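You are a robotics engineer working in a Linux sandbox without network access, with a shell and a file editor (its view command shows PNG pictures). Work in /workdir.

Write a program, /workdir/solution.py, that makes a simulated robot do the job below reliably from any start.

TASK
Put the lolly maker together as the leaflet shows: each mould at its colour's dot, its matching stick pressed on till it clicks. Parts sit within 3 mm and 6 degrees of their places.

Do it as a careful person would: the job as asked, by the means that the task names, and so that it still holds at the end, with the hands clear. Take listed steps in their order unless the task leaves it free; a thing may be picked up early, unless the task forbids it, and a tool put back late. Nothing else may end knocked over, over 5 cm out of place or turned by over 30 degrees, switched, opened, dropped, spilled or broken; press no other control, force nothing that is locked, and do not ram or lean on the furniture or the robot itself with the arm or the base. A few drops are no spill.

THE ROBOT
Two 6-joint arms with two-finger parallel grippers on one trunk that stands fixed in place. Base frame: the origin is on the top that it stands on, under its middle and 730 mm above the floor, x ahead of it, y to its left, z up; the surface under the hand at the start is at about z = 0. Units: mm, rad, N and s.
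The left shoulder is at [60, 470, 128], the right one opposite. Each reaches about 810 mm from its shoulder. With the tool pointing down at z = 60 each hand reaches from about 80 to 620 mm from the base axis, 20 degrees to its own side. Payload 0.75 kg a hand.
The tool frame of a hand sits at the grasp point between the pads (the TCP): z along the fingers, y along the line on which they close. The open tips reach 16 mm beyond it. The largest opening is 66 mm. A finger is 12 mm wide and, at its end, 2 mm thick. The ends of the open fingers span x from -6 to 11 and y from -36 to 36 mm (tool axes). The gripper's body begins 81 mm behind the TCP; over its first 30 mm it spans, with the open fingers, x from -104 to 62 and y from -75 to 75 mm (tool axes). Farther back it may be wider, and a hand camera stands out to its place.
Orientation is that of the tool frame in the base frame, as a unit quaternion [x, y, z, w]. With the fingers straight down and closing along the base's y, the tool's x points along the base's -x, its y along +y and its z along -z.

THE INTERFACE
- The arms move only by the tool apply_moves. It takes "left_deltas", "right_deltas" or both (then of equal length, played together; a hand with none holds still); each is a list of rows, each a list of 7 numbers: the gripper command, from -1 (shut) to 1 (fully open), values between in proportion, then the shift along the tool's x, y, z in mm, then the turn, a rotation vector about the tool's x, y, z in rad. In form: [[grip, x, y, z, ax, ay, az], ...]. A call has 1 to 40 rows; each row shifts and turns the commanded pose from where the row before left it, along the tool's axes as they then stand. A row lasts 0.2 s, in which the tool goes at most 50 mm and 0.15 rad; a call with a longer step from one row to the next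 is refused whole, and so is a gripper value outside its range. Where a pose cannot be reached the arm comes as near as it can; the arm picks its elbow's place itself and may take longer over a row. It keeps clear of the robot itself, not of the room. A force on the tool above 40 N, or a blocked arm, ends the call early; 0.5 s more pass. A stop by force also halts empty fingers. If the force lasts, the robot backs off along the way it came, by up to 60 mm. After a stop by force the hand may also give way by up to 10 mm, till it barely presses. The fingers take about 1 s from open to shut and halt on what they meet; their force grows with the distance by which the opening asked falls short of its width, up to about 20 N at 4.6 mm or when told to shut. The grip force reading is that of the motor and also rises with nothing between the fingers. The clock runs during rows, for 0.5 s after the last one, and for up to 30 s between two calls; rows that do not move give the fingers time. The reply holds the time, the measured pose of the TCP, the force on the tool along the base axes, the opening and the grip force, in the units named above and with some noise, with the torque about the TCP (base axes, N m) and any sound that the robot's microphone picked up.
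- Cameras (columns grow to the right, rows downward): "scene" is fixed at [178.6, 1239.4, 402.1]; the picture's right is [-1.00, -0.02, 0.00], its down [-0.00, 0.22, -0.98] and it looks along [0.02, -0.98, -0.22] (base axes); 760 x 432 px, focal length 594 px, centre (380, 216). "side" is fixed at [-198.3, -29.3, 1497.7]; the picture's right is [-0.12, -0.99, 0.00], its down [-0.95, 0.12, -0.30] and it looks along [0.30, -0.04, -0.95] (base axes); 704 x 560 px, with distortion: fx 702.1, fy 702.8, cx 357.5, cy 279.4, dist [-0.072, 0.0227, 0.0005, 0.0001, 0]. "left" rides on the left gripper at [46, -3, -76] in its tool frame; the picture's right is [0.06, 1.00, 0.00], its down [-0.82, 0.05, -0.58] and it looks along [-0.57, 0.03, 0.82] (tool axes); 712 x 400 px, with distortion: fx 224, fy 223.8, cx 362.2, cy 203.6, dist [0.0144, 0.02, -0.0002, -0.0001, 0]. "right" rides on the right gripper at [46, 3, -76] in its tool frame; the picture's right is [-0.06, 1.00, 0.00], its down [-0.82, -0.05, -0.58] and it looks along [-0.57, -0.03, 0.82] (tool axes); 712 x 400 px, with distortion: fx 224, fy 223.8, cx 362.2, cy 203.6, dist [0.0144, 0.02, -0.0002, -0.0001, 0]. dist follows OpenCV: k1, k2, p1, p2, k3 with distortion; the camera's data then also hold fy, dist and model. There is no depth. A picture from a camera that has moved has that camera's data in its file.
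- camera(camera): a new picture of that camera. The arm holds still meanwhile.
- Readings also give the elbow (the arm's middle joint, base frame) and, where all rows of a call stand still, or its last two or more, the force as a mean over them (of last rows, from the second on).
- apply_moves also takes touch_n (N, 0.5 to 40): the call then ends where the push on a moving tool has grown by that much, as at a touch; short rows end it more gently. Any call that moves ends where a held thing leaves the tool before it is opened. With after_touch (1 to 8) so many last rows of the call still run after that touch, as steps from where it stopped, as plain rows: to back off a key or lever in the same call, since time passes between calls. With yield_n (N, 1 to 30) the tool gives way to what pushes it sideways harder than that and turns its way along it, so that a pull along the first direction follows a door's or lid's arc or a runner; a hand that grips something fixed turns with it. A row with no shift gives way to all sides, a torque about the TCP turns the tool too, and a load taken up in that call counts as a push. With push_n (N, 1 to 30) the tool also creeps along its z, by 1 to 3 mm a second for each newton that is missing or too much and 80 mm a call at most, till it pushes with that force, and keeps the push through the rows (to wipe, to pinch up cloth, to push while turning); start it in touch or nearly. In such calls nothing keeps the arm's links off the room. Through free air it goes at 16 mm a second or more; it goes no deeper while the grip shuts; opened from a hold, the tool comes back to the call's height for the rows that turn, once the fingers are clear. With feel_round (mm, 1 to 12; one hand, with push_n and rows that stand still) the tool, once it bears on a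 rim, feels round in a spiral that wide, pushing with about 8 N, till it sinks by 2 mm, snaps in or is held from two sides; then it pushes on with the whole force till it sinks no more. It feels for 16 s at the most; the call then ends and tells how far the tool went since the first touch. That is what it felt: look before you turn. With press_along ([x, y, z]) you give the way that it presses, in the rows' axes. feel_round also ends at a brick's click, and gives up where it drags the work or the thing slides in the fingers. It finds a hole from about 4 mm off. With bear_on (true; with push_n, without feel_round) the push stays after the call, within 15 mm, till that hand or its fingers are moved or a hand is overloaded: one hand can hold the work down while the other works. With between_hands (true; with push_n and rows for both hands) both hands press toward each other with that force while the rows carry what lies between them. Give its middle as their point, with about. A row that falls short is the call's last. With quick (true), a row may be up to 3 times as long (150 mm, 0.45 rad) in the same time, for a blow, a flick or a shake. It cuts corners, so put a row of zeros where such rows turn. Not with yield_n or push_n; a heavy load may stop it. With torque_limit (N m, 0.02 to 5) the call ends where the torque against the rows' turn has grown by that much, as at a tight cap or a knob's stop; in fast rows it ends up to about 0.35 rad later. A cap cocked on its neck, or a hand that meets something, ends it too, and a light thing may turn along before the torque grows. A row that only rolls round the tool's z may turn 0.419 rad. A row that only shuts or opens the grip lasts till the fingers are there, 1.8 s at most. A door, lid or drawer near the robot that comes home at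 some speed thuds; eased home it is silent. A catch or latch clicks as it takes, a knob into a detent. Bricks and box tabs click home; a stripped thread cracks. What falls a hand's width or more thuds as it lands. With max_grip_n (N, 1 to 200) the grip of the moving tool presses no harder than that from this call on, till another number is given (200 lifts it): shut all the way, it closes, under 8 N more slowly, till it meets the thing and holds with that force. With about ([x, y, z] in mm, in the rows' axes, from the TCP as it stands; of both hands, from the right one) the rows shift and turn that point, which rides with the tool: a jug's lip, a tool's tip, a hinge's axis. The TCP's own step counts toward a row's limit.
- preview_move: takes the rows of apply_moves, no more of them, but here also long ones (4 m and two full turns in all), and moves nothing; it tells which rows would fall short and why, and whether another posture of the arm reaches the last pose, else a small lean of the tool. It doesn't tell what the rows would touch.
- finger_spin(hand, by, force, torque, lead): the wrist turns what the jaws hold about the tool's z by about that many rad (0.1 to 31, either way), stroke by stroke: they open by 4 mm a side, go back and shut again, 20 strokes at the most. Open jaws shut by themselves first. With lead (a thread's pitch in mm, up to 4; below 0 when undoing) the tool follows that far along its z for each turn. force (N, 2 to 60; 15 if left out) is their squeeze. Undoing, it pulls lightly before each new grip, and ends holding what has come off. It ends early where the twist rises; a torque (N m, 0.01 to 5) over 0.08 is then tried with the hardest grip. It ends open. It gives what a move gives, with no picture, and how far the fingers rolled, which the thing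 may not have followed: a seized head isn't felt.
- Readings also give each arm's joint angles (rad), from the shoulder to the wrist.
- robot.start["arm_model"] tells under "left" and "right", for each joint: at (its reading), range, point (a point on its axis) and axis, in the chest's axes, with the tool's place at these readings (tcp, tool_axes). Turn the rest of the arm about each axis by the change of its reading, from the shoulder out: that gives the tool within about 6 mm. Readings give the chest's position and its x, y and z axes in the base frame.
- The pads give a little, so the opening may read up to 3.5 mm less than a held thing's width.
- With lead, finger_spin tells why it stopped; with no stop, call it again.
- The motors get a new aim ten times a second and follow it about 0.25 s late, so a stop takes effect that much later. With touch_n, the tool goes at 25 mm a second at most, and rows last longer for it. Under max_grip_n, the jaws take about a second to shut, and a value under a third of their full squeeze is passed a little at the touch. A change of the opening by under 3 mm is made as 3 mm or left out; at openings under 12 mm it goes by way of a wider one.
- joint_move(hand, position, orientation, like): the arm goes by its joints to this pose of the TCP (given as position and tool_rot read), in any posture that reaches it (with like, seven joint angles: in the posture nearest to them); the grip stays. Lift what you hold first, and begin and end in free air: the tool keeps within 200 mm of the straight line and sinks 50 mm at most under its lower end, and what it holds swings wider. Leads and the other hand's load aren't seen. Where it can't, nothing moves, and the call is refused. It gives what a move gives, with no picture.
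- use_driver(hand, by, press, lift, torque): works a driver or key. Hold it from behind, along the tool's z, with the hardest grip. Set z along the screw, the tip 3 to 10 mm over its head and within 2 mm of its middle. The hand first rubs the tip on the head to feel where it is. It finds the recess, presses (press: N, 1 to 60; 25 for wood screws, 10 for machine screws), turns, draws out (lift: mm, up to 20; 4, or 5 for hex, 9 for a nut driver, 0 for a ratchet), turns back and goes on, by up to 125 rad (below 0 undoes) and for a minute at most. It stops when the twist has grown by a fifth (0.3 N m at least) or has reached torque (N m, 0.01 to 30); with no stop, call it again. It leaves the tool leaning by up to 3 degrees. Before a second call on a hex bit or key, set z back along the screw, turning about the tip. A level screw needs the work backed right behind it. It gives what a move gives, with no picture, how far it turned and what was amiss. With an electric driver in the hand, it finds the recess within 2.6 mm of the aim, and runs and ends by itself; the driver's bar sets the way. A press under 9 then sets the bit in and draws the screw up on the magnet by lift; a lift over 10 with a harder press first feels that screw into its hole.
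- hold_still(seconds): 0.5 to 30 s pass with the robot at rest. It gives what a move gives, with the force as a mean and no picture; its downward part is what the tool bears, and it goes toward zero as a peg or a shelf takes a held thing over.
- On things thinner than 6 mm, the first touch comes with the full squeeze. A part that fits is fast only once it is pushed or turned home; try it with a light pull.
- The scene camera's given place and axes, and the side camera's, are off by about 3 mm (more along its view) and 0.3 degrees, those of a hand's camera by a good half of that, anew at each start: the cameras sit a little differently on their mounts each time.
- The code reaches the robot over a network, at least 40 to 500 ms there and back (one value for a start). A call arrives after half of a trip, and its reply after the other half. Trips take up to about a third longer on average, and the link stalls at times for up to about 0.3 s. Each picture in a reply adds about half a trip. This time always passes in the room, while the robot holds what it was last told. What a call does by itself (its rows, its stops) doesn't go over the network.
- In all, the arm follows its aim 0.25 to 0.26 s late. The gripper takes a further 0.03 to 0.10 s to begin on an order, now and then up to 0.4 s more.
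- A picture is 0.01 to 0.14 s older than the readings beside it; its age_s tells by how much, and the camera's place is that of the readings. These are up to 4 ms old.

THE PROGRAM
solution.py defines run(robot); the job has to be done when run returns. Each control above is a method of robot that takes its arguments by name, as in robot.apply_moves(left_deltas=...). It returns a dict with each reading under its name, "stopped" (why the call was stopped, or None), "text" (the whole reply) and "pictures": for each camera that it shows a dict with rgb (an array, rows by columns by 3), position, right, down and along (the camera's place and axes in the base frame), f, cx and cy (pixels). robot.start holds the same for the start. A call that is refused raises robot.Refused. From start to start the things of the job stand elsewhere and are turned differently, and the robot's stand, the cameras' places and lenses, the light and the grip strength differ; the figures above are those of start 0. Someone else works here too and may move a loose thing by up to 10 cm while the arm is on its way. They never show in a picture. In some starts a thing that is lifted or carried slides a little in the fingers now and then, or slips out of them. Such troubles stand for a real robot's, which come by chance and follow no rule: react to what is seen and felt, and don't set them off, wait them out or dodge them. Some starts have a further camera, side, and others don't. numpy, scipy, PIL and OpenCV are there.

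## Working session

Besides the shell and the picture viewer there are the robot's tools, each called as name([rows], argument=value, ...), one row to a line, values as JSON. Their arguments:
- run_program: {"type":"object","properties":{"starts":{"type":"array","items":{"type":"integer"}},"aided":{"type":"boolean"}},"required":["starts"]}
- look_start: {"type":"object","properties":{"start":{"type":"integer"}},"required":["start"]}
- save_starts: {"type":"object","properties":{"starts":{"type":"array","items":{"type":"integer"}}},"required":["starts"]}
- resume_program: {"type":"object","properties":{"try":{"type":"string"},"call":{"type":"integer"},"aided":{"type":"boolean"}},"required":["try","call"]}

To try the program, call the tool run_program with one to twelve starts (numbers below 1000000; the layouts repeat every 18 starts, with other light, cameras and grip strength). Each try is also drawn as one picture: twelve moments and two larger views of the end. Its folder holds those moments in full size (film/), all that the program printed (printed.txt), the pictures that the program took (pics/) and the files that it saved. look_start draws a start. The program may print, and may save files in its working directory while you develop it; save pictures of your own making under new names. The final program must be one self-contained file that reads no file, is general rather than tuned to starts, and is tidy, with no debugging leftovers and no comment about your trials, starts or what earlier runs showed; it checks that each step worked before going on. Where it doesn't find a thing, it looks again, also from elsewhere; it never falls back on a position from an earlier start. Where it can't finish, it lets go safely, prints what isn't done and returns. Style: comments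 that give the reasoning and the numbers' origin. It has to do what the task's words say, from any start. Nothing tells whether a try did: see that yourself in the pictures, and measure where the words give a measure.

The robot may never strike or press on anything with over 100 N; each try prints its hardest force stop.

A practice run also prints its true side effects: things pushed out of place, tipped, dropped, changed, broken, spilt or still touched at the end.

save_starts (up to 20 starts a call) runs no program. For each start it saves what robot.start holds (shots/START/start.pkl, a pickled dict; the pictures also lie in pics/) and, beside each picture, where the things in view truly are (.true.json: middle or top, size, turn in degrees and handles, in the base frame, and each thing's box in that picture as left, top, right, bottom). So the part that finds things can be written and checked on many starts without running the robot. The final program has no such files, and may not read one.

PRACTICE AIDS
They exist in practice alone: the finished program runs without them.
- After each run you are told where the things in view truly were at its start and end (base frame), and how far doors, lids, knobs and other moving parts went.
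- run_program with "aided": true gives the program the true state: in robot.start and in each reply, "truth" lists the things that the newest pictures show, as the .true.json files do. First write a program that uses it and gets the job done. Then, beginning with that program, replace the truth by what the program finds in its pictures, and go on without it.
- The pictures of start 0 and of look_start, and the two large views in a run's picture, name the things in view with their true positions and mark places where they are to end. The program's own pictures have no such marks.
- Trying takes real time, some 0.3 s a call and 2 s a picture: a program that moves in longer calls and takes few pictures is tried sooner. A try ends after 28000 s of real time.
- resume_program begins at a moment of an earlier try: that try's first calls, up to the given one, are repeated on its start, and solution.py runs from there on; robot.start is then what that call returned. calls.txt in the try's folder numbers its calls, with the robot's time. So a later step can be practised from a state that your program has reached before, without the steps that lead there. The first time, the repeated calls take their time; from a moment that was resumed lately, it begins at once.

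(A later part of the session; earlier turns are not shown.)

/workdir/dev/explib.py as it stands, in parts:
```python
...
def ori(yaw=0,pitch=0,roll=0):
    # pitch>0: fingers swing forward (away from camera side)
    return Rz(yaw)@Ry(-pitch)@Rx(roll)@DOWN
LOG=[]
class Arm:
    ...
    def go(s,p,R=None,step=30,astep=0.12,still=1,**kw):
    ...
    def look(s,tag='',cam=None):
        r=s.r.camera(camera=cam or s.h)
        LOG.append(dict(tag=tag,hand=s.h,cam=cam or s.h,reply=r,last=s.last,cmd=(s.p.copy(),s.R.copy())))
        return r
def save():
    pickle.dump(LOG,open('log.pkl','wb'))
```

View /workdir/v/a.png

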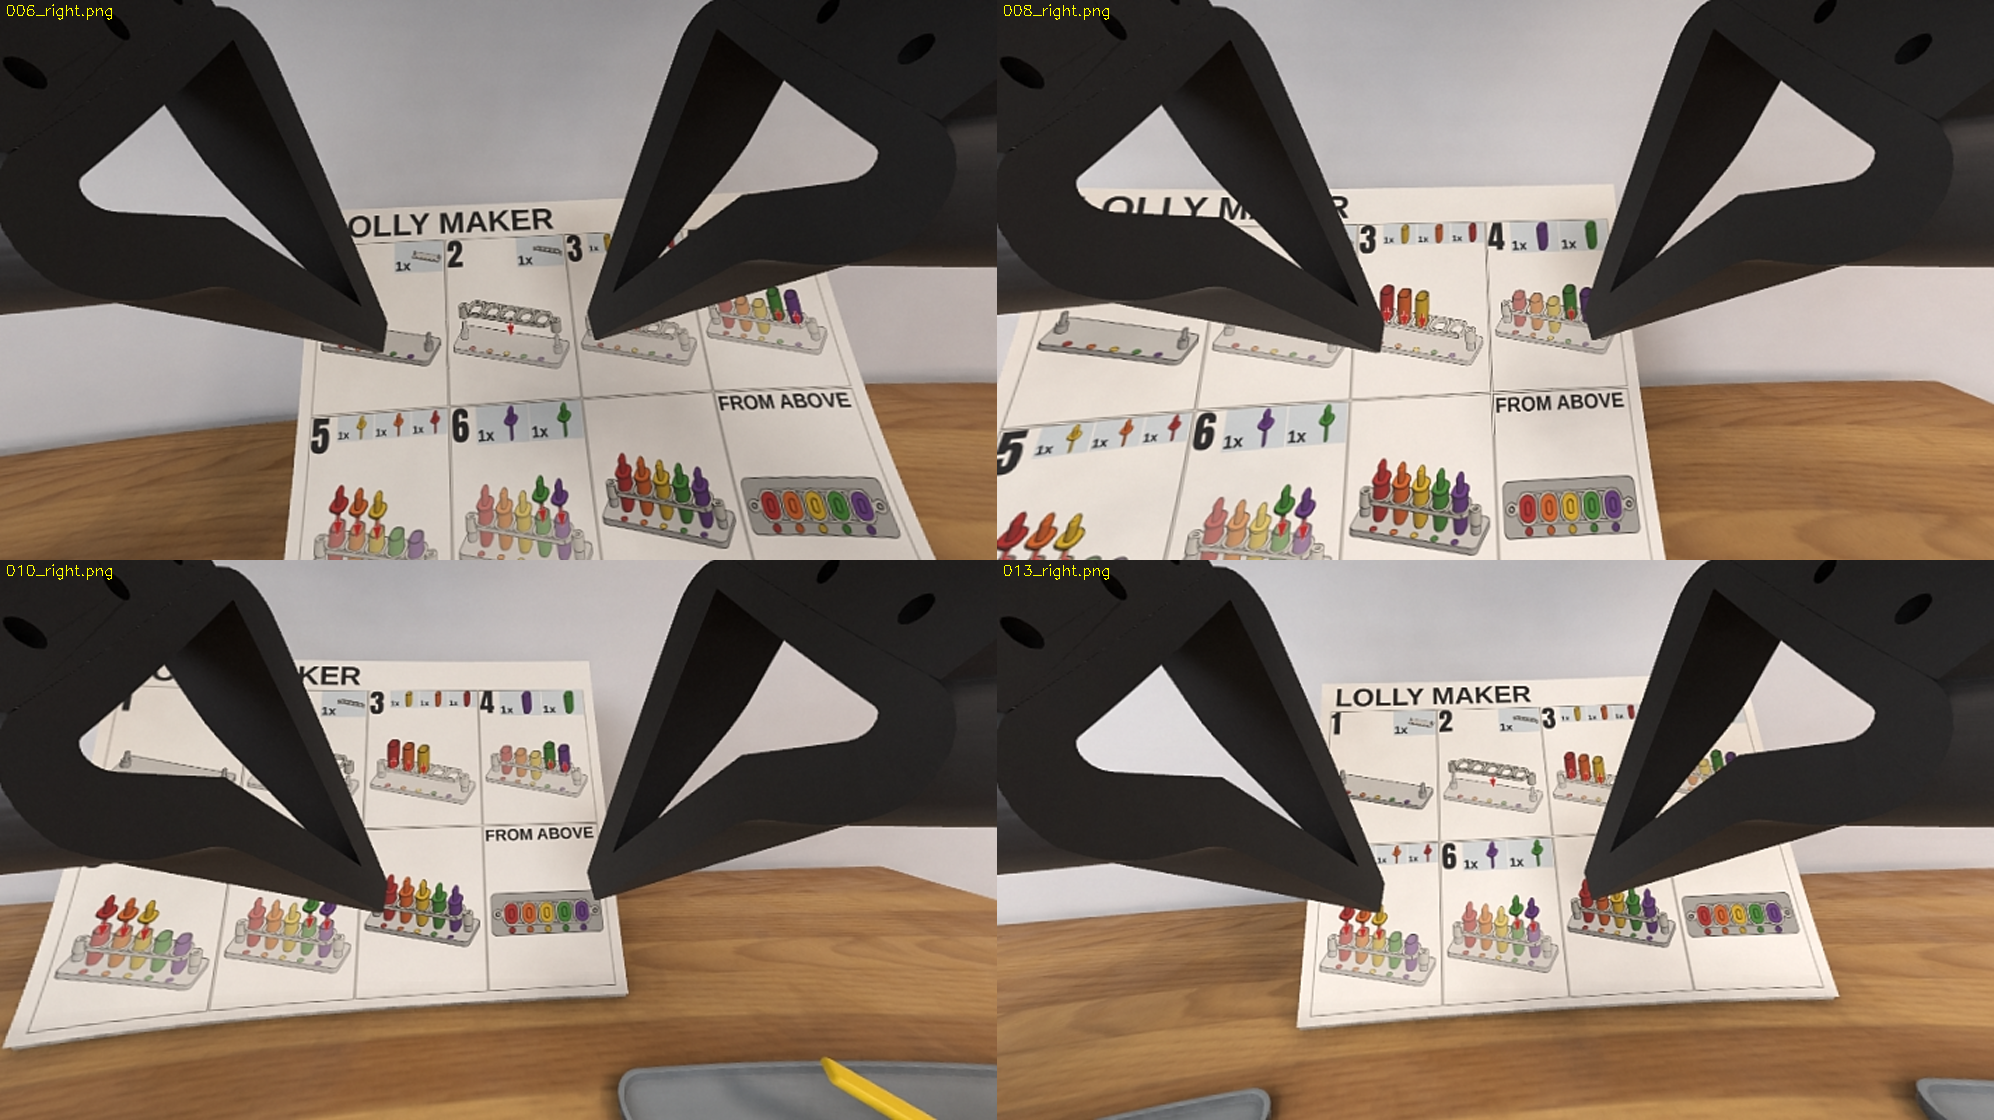

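View /workdir/v/b.png

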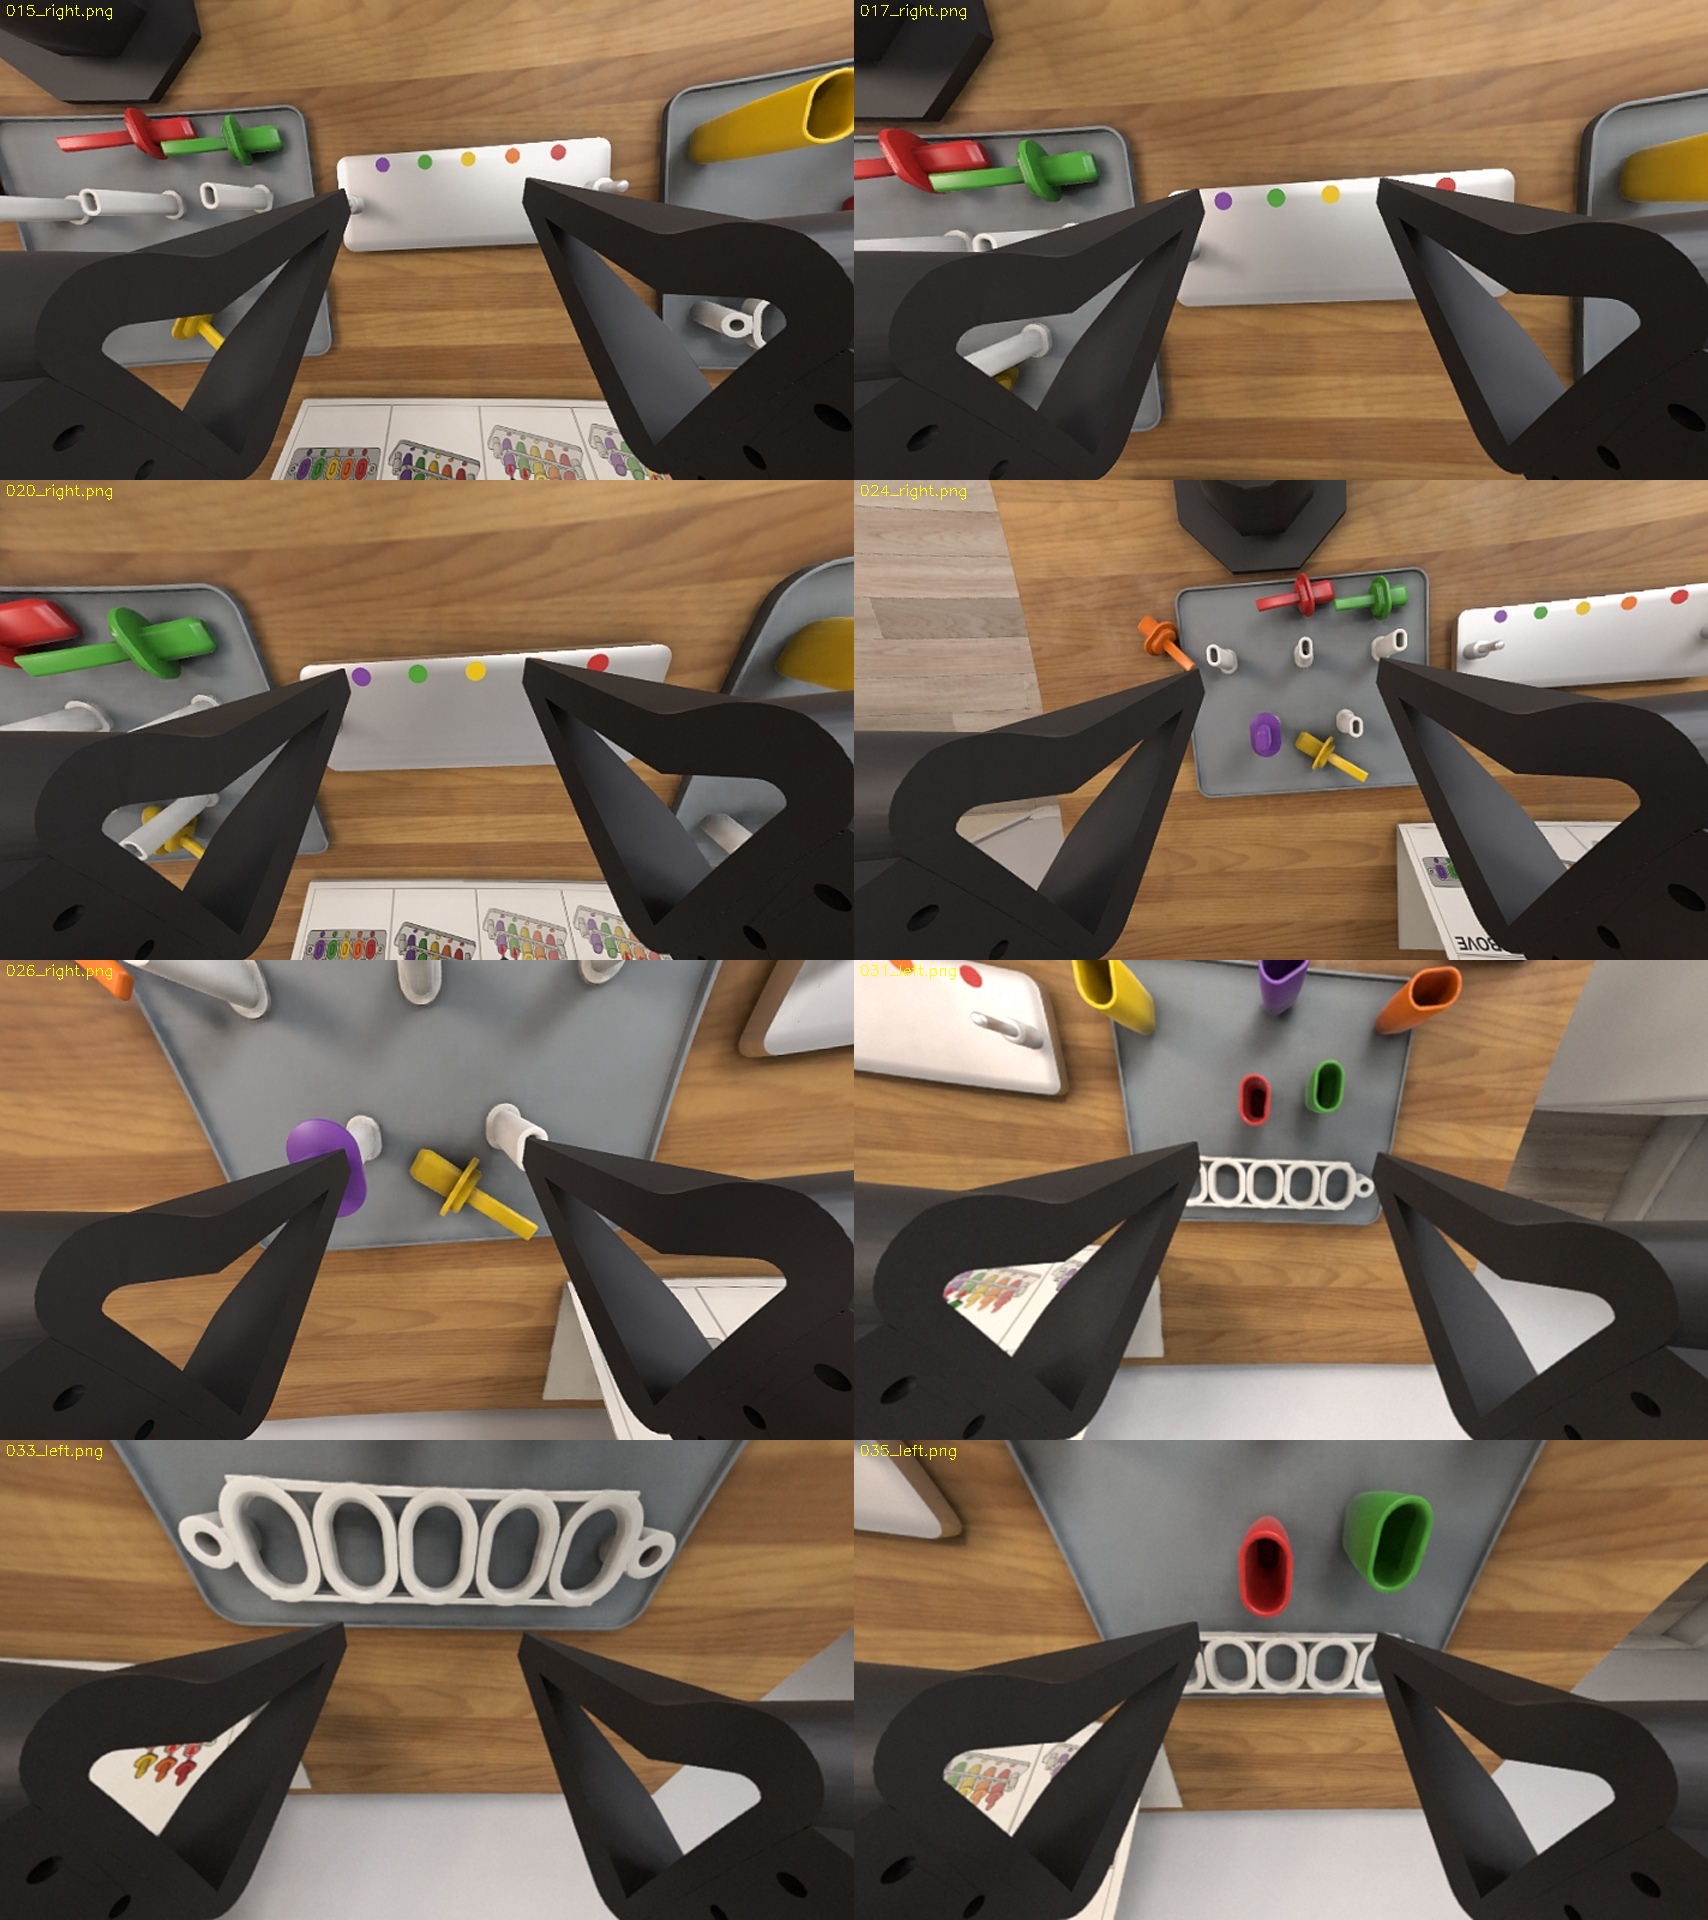

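```bash
cd /workdir && cat > dev/kin.py <<'EOF'
import numpy as np
from scipy.spatial.transform import Rotation as Rot
J=[0,1,3,4,5,6]
def rod(a,t):
    K=np.array([[0,-a[2],a[1]],[a[2],0,-a[0]],[-a[1],a[0],0]])
    return np.eye(3)+np.sin(t)*K+(1-np.cos(t))*K@K
class Kin:
    def __init__(s,start,h):
        m=start['arm_model'][h]
        s.at=np.array(m['at'])[J]; s.rng=np.array(m['range'])[J]
        c=np.array(start['chest position'])
        s.pt=np.array(m['point'])[J]+c; s.ax=np.array(m['axis'])[J]; s.ax/=np.linalg.norm(s.ax,axis=1)[:,None]
        s.tcp=np.array(m['tcp'])+c; s.R=Rot.from_matrix(np.array(m['tool_axes']).T).as_matrix()
    def fk(s,q,full=False):
        R=np.eye(3);t=np.zeros(3);P=[];A=[]
        for i in range(6):
            P.append(R@s.pt[i]+t);A.append(R@s.ax[i])
            Ri=rod(s.ax[i],q[i]-s.at[i]); t=t+R@(s.pt[i]-Ri@s.pt[i]); R=R@Ri
        if full: return R@s.tcp+t,R@s.R,np.array(P),np.array(A)
        return R@s.tcp+t,R@s.R
EOF
python3 -c "
import sys; sys.path.insert(0,'dev')
from kin import *
import pickle
np.set_printoptions(suppress=True,precision=3,linewidth=150)
L=pickle.load(open('runs/002_start0/log.pkl','rb'))
st=L[0]['reply']
for h in ['left','right']:
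    k=Kin(st,h); p,R,P,A=k.fk(np.zeros(6),True); print(h,p,'\n',R,'\n',P,'\n',A)
for e in L[1:]:
    h=e['hand'];k=Kin(st,h); r=e['last']
    q=np.array(r[h+'_joint angles'])[J]
    p,R=k.fk(q); Rm=Rot.from_quat(r[h+'_tool_rot']).as_matrix()
    pic=e['reply']['pictures'][h]
    Rc=np.array([pic['right'],pic['down'],pic['along']]).T
    print(h,q,p-r[h+'_position'],np.degrees(Rot.from_matrix(R@Rm.T).as_rotvec()), Rm.T@(pic['position']-r[h+'_position']),np.degrees(Rot.from_matrix(Rm.T@Rc).as_rotvec()))
for i in range(18):
    d=pickle.load(open(f'shots/{i}/start.pkl','rb'))
    out=[i,d['chest position']]
    for h in ['left','right']:
        pic=d['pictures'][h]; Rm=Rot.from_quat(d[h+'_tool_rot']).as_matrix()
        out+=[Rm.T@(pic['position']-d[h+'_position']),Rm.T@pic['along'],pic['f'],pic['cx'],pic['cy']]
    print(*out, d['arm_model']['left']['point'][0], d['pictures']['left']['dist'][:2])
"

```

```text
left [119.223 470.111 927.762] 
 [[ 1.     0.001 -0.001]
 [-0.001  1.    -0.   ]
 [ 0.001  0.     1.   ]] 
 [[ 59.8   470.1    79.9  ]
 [ 59.8   470.1   127.9  ]
 [119.332 470.097 427.939]
 [119.313 470.069 627.944]
 [119.304 470.055 727.947]
 [119.333 470.085 832.756]] 
 [[ 0.  0. -1.]
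 [ 0.  1.  0.]
 [ 0.  1. -0.]
 [-0.  0. -1.]
 [-0.  1. -0.]
 [ 0.  0. -1.]]
right [ 119.061 -469.981  927.607] 
 [[ 1.    -0.001 -0.001]
 [ 0.001  1.    -0.   ]
 [ 0.001  0.     1.   ]] 
 [[  59.8   -469.9     79.9  ]
 [  59.8   -469.9    127.9  ]
 [ 119.267 -469.894  427.884]
 [ 119.188 -469.927  627.963]
 [ 119.183 -469.896  727.894]
 [ 119.08  -469.938  832.6  ]] 
 [[ 0.  0.  1.]
 [-0.  1.  0.]
 [-0.  1.  0.]
 [-0. -0.  1.]
 [-0.  1.  0.]
 [-0. -0.  1.]]
right [0.89  0.248 1.178 0.    1.723 0.888] [-0.06   0.287 -0.127] [ 0.016 -0.126 -0.047] [ 46.947   3.539 -75.642] [-26.848 -28.52   90.162]
right [ 0.995  0.841  0.262 -0.531  1.634  0.848] [ 0.114 -0.506  0.397] [-0.138 -0.045 -0.128] [ 46.589   3.579 -75.885] [-26.819 -28.598  90.126]
right [ 0.768  0.168  1.428 -0.487  1.117  0.881] [-0.399  0.358 -0.595] [-0.078  0.05   0.11 ] [ 47.021   3.071 -75.855] [-26.849 -28.393  90.119]
right [ 0.901  0.047  1.852 -0.637  0.93   1.206] [-0.113 -0.116 -0.543] [-0.051  0.076  0.008] [ 47.105   3.428 -75.517] [-26.832 -28.378  90.146]
right [ 1.117  0.492  1.169 -0.625  1.225  1.257] [-0.412  0.249  0.053] [ 0.028 -0.016 -0.005] [ 47.146   3.6   -75.445] [-26.782 -28.448  90.188]
right [0.817 0.44  1.094 0.363 1.943 0.897] [-0.315  0.169  0.093] [-0.039 -0.054  0.066] [ 46.81    3.483 -75.549] [-26.76  -28.534  90.125]
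right [0.876 0.363 1.424 0.363 1.688 0.866] [-0.185  0.39   0.111] [ 0.007 -0.048 -0.055] [ 46.944   3.457 -75.692] [-26.758 -28.516  90.173]
right [1.087 0.159 1.693 0.119 1.363 1.058] [-0.409  0.508  0.052] [ 0.042 -0.026 -0.042] [ 47.04    3.318 -75.252] [-26.769 -28.525  90.138]
right [ 0.066 -0.021  1.508  0.052  2.128  0.077] [-0.008  0.158 -0.216] [0.096 0.019 0.03 ] [ 46.725   3.491 -75.446] [-26.809 -28.456  90.142]
right [ 0.133 -0.042  1.998  0.033  1.323  0.119] [-0.292  0.045 -0.384] [-0.01   0.075  0.05 ] [ 46.994   3.379 -75.209] [-26.714 -28.423  90.132]
right [ 0.155 -0.234  2.012  0.033  1.503  0.148] [ 0.131 -0.109 -0.027] [-0.047 -0.133 -0.019] [ 46.734   3.527 -75.532] [-26.781 -28.544  90.09 ]
left [0.525 0.19  1.25  0.187 1.99  0.578] [-0.263  0.285  0.112] [0.058 0.064 0.009] [ 47.03   -2.764 -76.005] [-27.934 -26.289  83.614]
left [0.539 0.243 1.593 0.003 1.293 0.539] [-0.028  0.628 -0.105] [-0.055 -0.011 -0.025] [ 46.953  -2.306 -75.357] [-27.925 -26.464  83.572]
left [ 0.689 -0.021  1.838  0.     1.337  0.691] [-0.261  0.695 -0.569] [0.107 0.154 0.043] [ 47.261  -2.651 -75.735] [-27.915 -26.293  83.609]
0 [-0.2, 0.1, 127.9] [ 46.958  -2.294 -75.555] [-0.574  0.034  0.818] 224.0 362.2 203.6 [ 46.998   3.788 -75.559] [-0.574 -0.036  0.818] 224.0 362.2 203.6 [60.0, 470.0, -48.0] [0.014 0.02 ]
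1 [-0.1, -0.0, 128.2] [ 46.65   -2.182 -75.753] [-0.572  0.034  0.82 ] 224.0 362.2 203.6 [ 46.859   3.493 -75.666] [-0.572 -0.034  0.819] 224.0 362.2 203.6 [60.0, 470.0, -48.0] [0.014 0.02 ]
2 [0.0, -0.0, 128.1] [ 46.912  -2.649 -75.558] [-0.574  0.036  0.818] 224.0 362.2 203.6 [ 46.999   3.735 -75.667] [-0.574 -0.033  0.818] 224.0 362.2 203.6 [60.0, 470.0, -48.0] [0.014 0.02 ]
3 [-0.0, -0.1, 128.1] [ 46.811  -2.493 -75.666] [-0.574  0.036  0.818] 224.0 362.2 203.6 [ 47.204   3.494 -75.372] [-0.574 -0.034  0.818] 224.0 362.2 203.6 [60.0, 470.0, -48.0] [0.014 0.02 ]
4 [0.0, -0.0, 127.9] [ 46.907  -2.489 -75.763] [-0.573  0.034  0.819] 224.0 362.2 203.6 [ 46.697   3.588 -75.46 ] [-0.573 -0.036  0.819] 224.0 362.2 203.6 [60.0, 470.0, -48.0] [0.014 0.02 ]
5 [-0.0, 0.0, 127.8] [ 46.858  -2.442 -75.563] [-0.576  0.034  0.817] 224.0 362.2 203.6 [ 47.695   3.84  -75.263] [-0.575 -0.036  0.817] 224.0 362.2 203.6 [60.0, 470.0, -48.0] [0.014 0.02 ]
6 [0.0, 0.1, 128.0] [ 46.957  -2.643 -75.464] [-0.576  0.035  0.817] 224.0 362.2 203.6 [ 47.039   3.582 -75.549] [-0.574 -0.035  0.818] 224.0 362.2 203.6 [60.0, 470.0, -48.0] [0.014 0.02 ]
7 [-0.1, -0.0, 128.1] [ 47.26   -2.3   -75.639] [-0.574  0.035  0.818] 224.0 362.2 203.6 [ 46.898   3.636 -75.567] [-0.575 -0.035  0.818] 224.0 362.2 203.6 [60.0, 470.0, -48.0] [0.014 0.02 ]
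8 [0.1, -0.0, 128.1] [ 46.85   -2.287 -75.641] [-0.574  0.036  0.818] 224.0 362.2 203.6 [ 46.952   3.338 -75.655] [-0.574 -0.034  0.818] 224.0 362.2 203.6 [60.0, 470.0, -48.0] [0.014 0.02 ]
9 [0.1, -0.1, 127.9] [ 46.856  -2.387 -75.954] [-0.572  0.036  0.819] 224.0 362.2 203.6 [ 46.845   3.589 -75.351] [-0.573 -0.034  0.819] 224.0 362.2 203.6 [60.0, 470.0, -48.0] [0.014 0.02 ]
10 [0.0, -0.0, 127.8] [ 47.058  -2.294 -75.554] [-0.572  0.034  0.819] 224.0 362.2 203.6 [ 47.148   3.386 -75.378] [-0.574 -0.036  0.818] 224.0 362.2 203.6 [60.0, 470.0, -48.0] [0.014 0.02 ]
11 [0.1, 0.0, 128.1] [ 46.956  -2.24  -75.846] [-0.573  0.034  0.819] 224.0 362.2 203.6 [ 47.046   3.289 -75.447] [-0.575 -0.035  0.817] 224.0 362.2 203.6 [60.0, 470.0, -48.0] [0.014 0.02 ]
12 [-0.1, 0.0, 127.9] [ 46.754  -2.443 -75.549] [-0.575  0.035  0.818] 224.0 362.2 203.6 [ 46.807   3.442 -75.666] [-0.575 -0.034  0.817] 224.0 362.2 203.6 [60.0, 470.0, -48.0] [0.014 0.02 ]
13 [0.1, -0.1, 127.8] [ 46.807  -2.589 -75.765] [-0.573  0.035  0.819] 224.0 362.2 203.6 [ 46.945   3.541 -75.342] [-0.572 -0.035  0.82 ] 224.0 362.2 203.6 [60.0, 470.0, -48.0] [0.014 0.02 ]
14 [0.0, 0.1, 128.0] [ 46.761  -2.196 -75.753] [-0.575  0.033  0.818] 224.0 362.2 203.6 [ 46.998   3.388 -75.456] [-0.575 -0.033  0.817] 224.0 362.2 203.6 [60.0, 470.0, -48.0] [0.014 0.02 ]
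15 [-0.1, 0.1, 128.1] [ 46.9    -2.388 -75.448] [-0.574  0.035  0.818] 224.0 362.2 203.6 [ 46.951   3.834 -75.676] [-0.575 -0.036  0.817] 224.0 362.2 203.6 [60.0, 470.0, -48.0] [0.014 0.02 ]
16 [0.1, -0.1, 128.1] [ 47.048  -2.688 -75.543] [-0.573  0.037  0.818] 224.0 362.2 203.6 [ 47.097   3.637 -75.465] [-0.575 -0.035  0.818] 224.0 362.2 203.6 [60.0, 470.0, -48.0] [0.014 0.02 ]
17 [-0.1, -0.2, 127.9] [ 46.602  -2.33  -75.769] [-0.573  0.035  0.819] 224.0 362.2 203.6 [ 46.89    3.581 -75.458] [-0.576 -0.035  0.817] 224.0 362.2 203.6 [60.0, 470.0, -48.0] [0.014 0.02 ]
```

```bash
cd /workdir && cat >> dev/explib.py <<'EOF'
SH={'left':np.array([60,470,128.]),'right':np.array([60,-470,128.])}
def ik(h,p,R):
    w=np.array(p)-199.7*R[:,2]-SH[h]
    psi=np.arctan2(w[1],w[0]); r=np.hypot(w[0],w[1]); d=np.hypot(r,w[2])
    L1,L2,b=305.84,300.,0.1958
    c=(d*d-L1*L1-L2*L2)/(2*L1*L2)
    if abs(c)>1: return None
    e=np.arccos(c); a=np.arctan2(r,w[2])-np.arctan2(L2*np.sin(e),L1+L2*np.cos(e))
    q1=a-b; q3=e+b
    M=(Rot.from_euler('ZY',[psi,q1+q3]).as_matrix()).T@R
    r4,q5,r6=Rot.from_matrix(M).as_euler('ZYZ')
    return np.array([psi,q1,q3,r4,q5,r6])
def ok(h,p,R,m=0.12):
    q=ik(h,p,R)
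    if q is None: return False
    lo=np.array([-3.05,-1.8,0.45,-2.0,0.2,-3.05]);hi=np.array([3.05,1.22,3.1,2.0,2.199,3.05])
    return bool(np.all(q>lo+m)&np.all(q<hi-m))
def pathok(h,p0,R0,p1,R1):
    rv=Rot.from_matrix(R0.T@R1).as_rotvec(); qp=None
    for t in np.linspace(0,1,25):
        p=p0+(np.array(p1)-p0)*t;R=R0@Rot.from_rotvec(rv*t).as_matrix()
        if t>0 and not ok(h,p,R): return False
        q=ik(h,p,R)
        if qp is not None and np.abs(q-qp).max()>1: return False
        qp=q
    return True
EOF
cat > dev/e2.py <<'EOF'
def run(robot):
    R=Arm(robot,'right'); L=Arm(robot,'left')
    LOG.append(dict(tag='start',reply=robot.start))
    rng=np.random.default_rng(1)
    T={t['name']:np.array(t['centre']) for t in robot.start['truth']}
    L.go([330,400,250],ori())
    def tour(A,n,targets):
        k=0
        while k<n:
            tg=targets[k*len(targets)//n].copy(); tg[2]=10
            Rt=ori(rng.uniform(-130,130),rng.uniform(-35,15),rng.uniform(-25,25))
            if k%3==0: Rt=ori(rng.uniform(-130,130),0,0)
            d=Rt@np.array([-np.sin(0.25),0,np.cos(0.25)])
            cam=tg-d*rng.uniform(230,330)+rng.normal(0,25,3)
            p=cam-Rt@np.array([47,0,-76])
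            if p[2]<150 or p[0]>410 or p[0]<190 or not pathok(A.h,A.p,A.R,p,Rt): continue
            A.go(p,Rt,still=2); A.look('cal'); k+=1
    b=T['lolly maker base']
    tour(R,42,[b,b,b,b,T['lolly maker fittings tray'],T['lolly maker fittings tray']])
    R.go(R.p+[0,0,40]); R.go([330,-420,280],ori())
    tour(L,42,[T['lolly maker parts tray'],T['lolly maker parts tray'],b+[0,100,0],b+[0,100,0],b+[0,100,0],b+[0,100,0]])
    save()
EOF
cat dev/explib.py dev/e2.py > solution.py
```

```text
(no output)
```

run_program(starts=[0,10], aided=true)

```text
start 0: the program ran to its end; ended at 296 s after 171 calls; force stops 0; side effects: none; picture: runs/003_start0/film.png
truly, at the start (base frame, mm): lolly maker base middle [280.0, -100.0, 32.0], turned -90.0 degrees; lolly frame middle [408.0, 254.0, 21.0], turned -89.0 degrees; red lolly mould middle [318.0, 241.0, 46.0], turned -90.0 degrees; orange lolly mould middle [224.0, 384.0, 46.0], turned -171.0 degrees; yellow lolly mould middle [243.0, 122.0, 46.0], turned 89.0 degrees; green lolly mould middle [302.0, 307.0, 46.0], turned -89.0 degrees; purple lolly mould middle [215.0, 261.0, 46.0], turned 34.0 degrees; red lolly stick middle [203.0, -434.0, 25.0], turned 104.0 degrees; orange lolly stick middle [247.0, -600.0, 20.0], turned -134.0 degrees; yellow lolly stick middle [403.0, -400.0, 25.0], turned -121.0 degrees; green lolly stick middle [212.0, -344.0, 25.0], turned 99.0 degrees; purple lolly stick middle [360.0, -477.0, 68.0], turned -89.0 degrees; lolly maker parts tray middle [328.0, 252.0, 5.0], turned -89.0 degrees; lolly maker leaflet middle [608.0, -100.0, 133.0], turned -91.0 degrees; lolly maker fittings tray middle [315.0, -427.0, 36.0], turned -89.0 degrees
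truly, at the end (base frame, mm): lolly maker base middle [197.0, -107.0, 32.0], turned -90.0 degrees; lolly frame middle [408.0, 254.0, 21.0], turned -89.0 degrees; red lolly mould middle [318.0, 241.0, 46.0], turned -90.0 degrees; orange lolly mould middle [224.0, 384.0, 46.0], turned -171.0 degrees; yellow lolly mould middle [243.0, 122.0, 46.0], turned 89.0 degrees; green lolly mould middle [302.0, 307.0, 46.0], turned -89.0 degrees; purple lolly mould middle [215.0, 261.0, 46.0], turned 34.0 degrees; red lolly stick middle [203.0, -434.0, 25.0], turned 104.0 degrees; orange lolly stick middle [247.0, -600.0, 20.0], turned -134.0 degrees; yellow lolly stick middle [403.0, -400.0, 25.0], turned -121.0 degrees; green lolly stick middle [212.0, -344.0, 25.0], turned 99.0 degrees; purple lolly stick middle [360.0, -477.0, 68.0], turned -89.0 degrees; lolly maker parts tray middle [328.0, 252.0, 5.0], turned -89.0 degrees; lolly maker fittings tray middle [315.0, -427.0, 36.0], turned -89.0 degrees; lolly maker leaflet middle [608.0, -100.0, 133.0], turned -91.0 degrees
ft t 214.3 cmd [229.9  24.3 249.1] err [-1.5  1.   0.9] [-0.  -0.8  0.3] F [-7.3, 22.2, -12.7] None []
left t 220.8 cmd [307.9  39.6 176. ] err [ -0.2  -1.4 -14.2] [ 1.3  0.5 -0.4] F [13.7, -15.8, 1.1] None []
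left t 222.6 cmd [294.6  37.2 199.9] err [0.4 2.2 1.8] [-0.2 -0.9  0.1] F [-13.7, 18.3, -9.1] None []
left t 225.1 cmd [318.4  22.5 188.2] err [-0.2  1.8  1. ] [-0.1 -0.8 -0. ] F [-12.5, 23.0, -9.1] None []
left t 227.9 cmd [214.7  72.2 197.1] err [ 1.4 -1.3 -7.6] [ 1.2 -0.2  0.6] F [6.4, -14.5, 3.3] None []
left t 230.4 cmd [351.6  34.2 181.8] err [-0.5  2.4  2.8] [ 0.3 -1.   0.1] F [-19.7, 18.0, -7.5] None []
left t 233.3 cmd [256.6 -20.5 173.6] err [1.7 1.5 1.5] [ 0.  -0.8  0.2] F [-9.6, 26.9, -8.7] None []
left t 236.6 cmd [246.9  13.7 244.5] err [ -0.4  -2.4 -14.4] [ 1.7 -0.1  0.1] F [5.3, -15.3, 2.6] None []
left t 241.7 cmd [202.7  63.  220.3] err [ 1.9 -1.1 -9.1] [ 1.5 -0.3  0.3] F [4.3, -17.3, 4.8] None []
left t 247.2 cmd [233.9 -18.3 193.6] err [-0.7  0.6  1.1] [ 0.2 -0.8 -0.2] F [-9.0, 25.0, -9.6] None []
left t 249.7 cmd [279.5  16.7 159.1] err [  2.7  -1.  -15.6] [ 2.   0.1 -0.1] F [11.4, -23.2, 3.4] None []
left t 254.9 cmd [313.4  38.1 178.9] err [ -0.1   1.  -10.2] [ 1.  -0.1  0.4] F [-3.8, 4.0, -6.1] None []
left t 258.9 cmd [259.  -10.9 181.5] err [1.1 2.3 2.4] [ 0.2 -0.9 -0.2] F [-9.5, 25.3, -9.0] None []
left t 261.8 cmd [246.1  69.1 163.7] err [  0.6   1.5 -11.5] [ 1.5 -0.2  0.1] F [7.6, -15.3, 1.7] None []
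left t 267.1 cmd [293.5  59.2 244.6] err [0.7 3.7 3. ] [ 0.2 -0.7  0.5] F [-10.9, 17.8, -10.9] None []
left t 269.0 cmd [263.4  11.6 182.1] err [2.8 4.7 0.4] [ 0.5 -0.5  0.5] F [-7.7, 20.7, -6.5] None []
left t 272.9 cmd [321.4  62.7 168.5] err [  1.6  -0.6 -12.5] [ 1.6  0.3 -0.3] F [14.5, -16.5, 2.0] None []
left t 275.2 cmd [318.4  76.5 235.2] err [  1.4   0.7 -16. ] [1.7 0.7 0.6] F [0.3, 0.0, -8.9] None []
left t 279.8 cmd [289.3  12.7 224. ] err [0.8 2.5 1.7] [ 0.3 -0.6  0.4] F [-2.4, 6.4, -0.4] None []
left t 282.8 cmd [347.9  57.4 168.1] err [  0.7   0.4 -14.7] [ 1.7  0.6 -0.4] F [10.9, -11.6, -0.7] None []
left t 285.3 cmd [292.7  79.1 162.7] err [  2.3   1.2 -10.8] [ 1.4  0.4 -0.1] F [11.9, -14.7, 3.0] None []
left t 288.6 cmd [261.6 -34.1 151.8] err [1.6 0.9 1.4] [ 0.4 -0.8 -0.1] F [-12.1, 28.3, -9.7] None []
left t 291.6 cmd [310.7  18.5 163.9] err [  2.5  -0.7 -16.2] [ 1.6  0.6 -0.4] F [19.1, -23.5, 4.3] None []
left t 296.1 cmd [322.1  41.  171.1] err [  2.6  -0.8 -15.2] [1.8 0.5 0.4] F [19.4, -24.2, 4.8] None []

start 10: the program ran to its end; ended at 327 s after 171 calls; force stops 0; side effects: none; picture: runs/003_start10/film.png
truly, at the start (base frame, mm): lolly maker base middle [280.0, -50.0, 32.0], turned -90.0 degrees; lolly frame middle [410.0, 265.0, 21.0], turned -90.0 degrees; red lolly mould middle [326.0, 193.0, 46.0], turned -81.0 degrees; orange lolly mould middle [149.0, 341.0, 41.0], turned 19.0 degrees; yellow lolly mould middle [158.0, 161.0, 41.0], turned -98.0 degrees; green lolly mould middle [330.0, 309.0, 46.0], turned 118.0 degrees; purple lolly mould middle [248.0, 287.0, 46.0], turned -2.0 degrees; red lolly stick middle [276.0, -338.0, 25.0], turned -175.0 degrees; orange lolly stick middle [301.0, -561.0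, 20.0], turned -128.0 degrees; yellow lolly stick middle [430.0, -292.0, 24.0], turned 46.0 degrees; green lolly stick middle [229.0, -287.0, 25.0], turned -105.0 degrees; purple lolly stick middle [421.0, -426.0, 25.0], turned -151.0 degrees; lolly maker parts tray middle [330.0, 265.0, 5.0], turned -90.0 degrees; lolly maker leaflet middle [594.0, 33.0, 133.0], turned -87.0 degrees; lolly maker fittings tray middle [331.0, -369.0, 36.0], turned -89.0 degrees
truly, at the end (base frame, mm): lolly maker base middle [280.0, -50.0, 32.0], turned -90.0 degrees; lolly frame middle [410.0, 265.0, 21.0], turned -90.0 degrees; red lolly mould middle [326.0, 193.0, 46.0], turned -81.0 degrees; orange lolly mould middle [149.0, 341.0, 41.0], turned 19.0 degrees; yellow lolly mould middle [158.0, 161.0, 41.0], turned -98.0 degrees; green lolly mould middle [330.0, 309.0, 46.0], turned 118.0 degrees; purple lolly mould middle [248.0, 287.0, 46.0], turned -2.0 degrees; red lolly stick middle [276.0, -338.0, 25.0], turned -175.0 degrees; orange lolly stick middle [301.0, -561.0, 20.0], turned -128.0 degrees; yellow lolly stick middle [430.0, -292.0, 24.0], turned 46.0 degrees; green lolly stick middle [229.0, -287.0, 25.0], turned -105.0 degrees; purple lolly stick middle [421.0, -426.0, 25.0], turned -151.0 degrees; lolly maker fittings tray middle [331.0, -369.0, 36.0], turned -89.0 degrees; lolly maker parts tray middle [330.0, 265.0, 5.0], turned -90.0 degrees; lolly maker leaflet middle [594.0, 33.0, 133.0], turned -87.0 degrees
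 [275.7  78.4 288.5] err [-3.1  1.3 -0.2] [ 0.2 -0.2 -0.7] F [-11.9, 20.0, -16.5] None []
left t 239.8 cmd [214.7 122.2 197.1] err [ 0.4 -0.4 -3.8] [ 1.1  0.  -0.2] F [6.4, -11.8, 5.2] None []
left t 242.3 cmd [351.6  84.2 181.8] err [-1.9  1.5  0.1] [ 0.3 -0.3 -0.1] F [-17.2, 14.9, -7.9] None []
left t 245.2 cmd [268.1  16.3 191.5] err [-1.9  2.2 -0.5] [ 0.9  0.2 -0.2] F [-8.7, 19.0, -7.2] None []
left t 249.3 cmd [325.   63.3 228.3] err [  0.2  -3.2 -12. ] [ 1.6  0.7 -0.7] F [13.8, -17.3, 6.2] None []
left t 254.9 cmd [261.2  79.9 211. ] err [ 0.5 -1.9 -9. ] [1.4 0.3 0.1] F [8.6, -15.5, 5.2] None []
left t 256.6 cmd [237.6  36.  216.7] err [-1.3  2.5 -0.9] [ 0.2 -0.3 -0.4] F [-7.0, 21.6, -9.8] None []
left t 260.3 cmd [199.6 -15.6 199.8] err [-0.9  1.4  2.8] [-0.1 -0.2 -0.1] F [0.5, 3.0, 2.3] None []
left t 264.1 cmd [296.4  70.1 260.3] err [  0.2  -3.6 -12.1] [ 1.8  0.6 -0.6] F [16.3, -25.0, 12.4] None []
left t 265.8 cmd [265.6  59.8 242.7] err [  1.2  -2.  -11.2] [ 1.8  0.4 -0.2] F [12.1, -21.7, 11.2] None []
left t 269.5 cmd [294.2 103.4 239.3] err [ 0.7 -3.  -9.2] [ 1.3  0.7 -0.9] F [13.4, -13.1, 5.5] None []
left t 273.9 cmd [360.6 120.4 233.2] err [-2.6 -0.6  0.4] [ 0.   0.1 -0.6] F [-17.2, 12.4, -10.0] None []
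left t 278.8 cmd [267.9  42.2 216.9] err [  0.6  -2.2 -11. ] [ 1.4  0.3 -0.1] F [10.3, -20.5, 7.6] None []
left t 281.7 cmd [276.7 146.7 152.1] err [ 0.4 -1.1 -7.4] [ 1.2  0.5 -0.4] F [11.2, -13.1, 3.3] None []
left t 287.8 cmd [347.3  72.1 196.3] err [-2.4 -0.2 -0.5] [ 0.2 -0.1 -0.7] F [-19.7, 20.2, -10.4] None []
left t 290.6 cmd [280.2  48.5 242.4] err [  1.7  -2.7 -12.6] [ 1.6  0.4 -0.4] F [11.4, -20.2, 7.9] None []
left t 294.1 cmd [200.3  20.3 180.3] err [-0.1 -0.2 -4.6] [ 0.8 -0.1 -0. ] F [5.1, -14.4, 7.2] None []
left t 298.8 cmd [283.9  62.1 254.6] err [  1.8  -3.4 -12.6] [ 1.5  0.6 -0.9] F [9.4, -14.8, 5.0] None []
left t 302.8 cmd [287.   43.  206.4] err [-0.3 -0.4  2.1] [ 0.1  0.  -0.1] F [3.6, -6.0, 7.5] None []
left t 307.3 cmd [254.8  57.4 255. ] err [  0.7  -3.5 -11.8] [ 1.8  0.4 -0. ] F [7.5, -21.3, 9.8] None []
left t 312.9 cmd [243.9  49.8 172.2] err [-0.5 -0.9 -9.8] [ 1.5  0.1 -0.3] F [4.1, -17.8, 3.2] None []
left t 318.8 cmd [242.   83.1 198.4] err [  0.3  -2.2 -10.1] [ 1.8  0.2 -0.7] F [6.7, -16.5, 4.0] None []
left t 323.3 cmd [207.7  32.4 159.3] err [ 0.   3.1 -0.8] [ 0.3 -0.2 -0.7] F [-2.8, 19.0, -6.1] None []
left t 326.5 cmd [282.9  35.9 232. ] err [-1.6  1.1 -0.5] [ 0.6 -0.4 -0.8] F [-13.6, 23.2, -14.1] None []
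```

```bash
cd /workdir && cat > dev/sfm.py <<'EOF'
import sys,pickle,cv2,numpy as np
from scipy.spatial.transform import Rotation as Rot
from scipy.optimize import least_squares
from scipy.sparse import lil_matrix
np.set_printoptions(suppress=True,precision=2,linewidth=170)
def K_of(p): return np.array([[p['f'],0,p['cx']],[0,p.get('fy',p['f']),p['cy']],[0,0,1.]])
def pose(p): return Rot.from_matrix(np.array([p['right'],p['down'],p['along']]).T).as_matrix(),np.array(p['position'],float)
def proj(p,R,t,X):
    c=(X-t)@R; z=np.maximum(c[:,2],1e-3); x=c[:,0]/z; y=c[:,1]/z
    d=p.get('dist',np.zeros(5)); r2=np.minimum(x*x+y*y,6); k=1+d[0]*r2+d[1]*r2*r2
    xd=x*k+2*d[2]*x*y+d[3]*(r2+2*x*x); yd=y*k+d[2]*(r2+2*y*y)+2*d[3]*x*y
    return np.c_[p['f']*xd+p['cx'],p.get('fy',p['f'])*yd+p['cy']],c[:,2]
def undist(p,uv):
    return cv2.undistortPointsIter(np.asarray(uv,np.float64).reshape(-1,1,2),K_of(p),np.array(p.get('dist',np.zeros(5))),None,None,(3,50,1e-9)).reshape(-1,2)
X0,Y0,S=-50,-750,1.0
def ortho(p,R,t):
    xs,ys=np.meshgrid(np.arange(700)*S+X0,np.arange(1450)*S+Y0,indexing='ij')
    X=np.c_[xs.ravel(),ys.ravel(),np.zeros(xs.size)]
    uv,z=proj(p,R,t,X); uv[z<30]=-10
    m=uv.astype(np.float32).reshape(*xs.shape,2)
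    g=p['rgb']
    free=(cv2.GaussianBlur(g.max(2),(0,0),1)>75).astype(np.uint8)
    hsv=cv2.cvtColor(g,cv2.COLOR_RGB2HSV)
    wood=((hsv[...,0]>8)&(hsv[...,0]<22)&(hsv[...,1]>70)&(hsv[...,1]<200)).astype(np.uint8)
    free=cv2.erode(cv2.morphologyEx(free*wood,cv2.MORPH_CLOSE,np.ones((3,3))),np.ones((9,9)),borderValue=0)
    o=cv2.remap(g,m[...,0],m[...,1],cv2.INTER_CUBIC); k=cv2.remap(free,m[...,0],m[...,1],cv2.INTER_NEAREST)
    k[np.linalg.norm(X-t,axis=1).reshape(xs.shape)>2.0*t[2]]=0
    return o,k
def band(o,k):
    g=o.astype(np.float32).mean(2); k=k.astype(np.float32)
    a=cv2.GaussianBlur(g*k,(0,0),1.0)/np.maximum(cv2.GaussianBlur(k,(0,0),1.0),1e-3)
    b=cv2.GaussianBlur(g*k,(0,0),8)/np.maximum(cv2.GaussianBlur(k,(0,0),8),1e-3)
    return (a/np.maximum(b,1)-1)*k
if __name__=='__main__':
    L=pickle.load(open(sys.argv[1]+'/log.pkl','rb'))
    ims=[]
    for e in L[1:85:11]:
        p=e['reply']['pictures'][e['cam']]; R,t=pose(p); o,k=ortho(p,R,t)
        ims.append(np.clip(128+band(o,k)*700,0,255).astype(np.uint8)[:,200:1200])
    cv2.imwrite('v/a.png',cv2.resize(np.vstack([np.hstack(ims[i:i+2]) for i in (0,2,4)]),None,fx=.8,fy=.8,interpolation=cv2.INTER_AREA))
EOF
python3 dev/sfm.py runs/003_start10
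```

```text
(no output)
```

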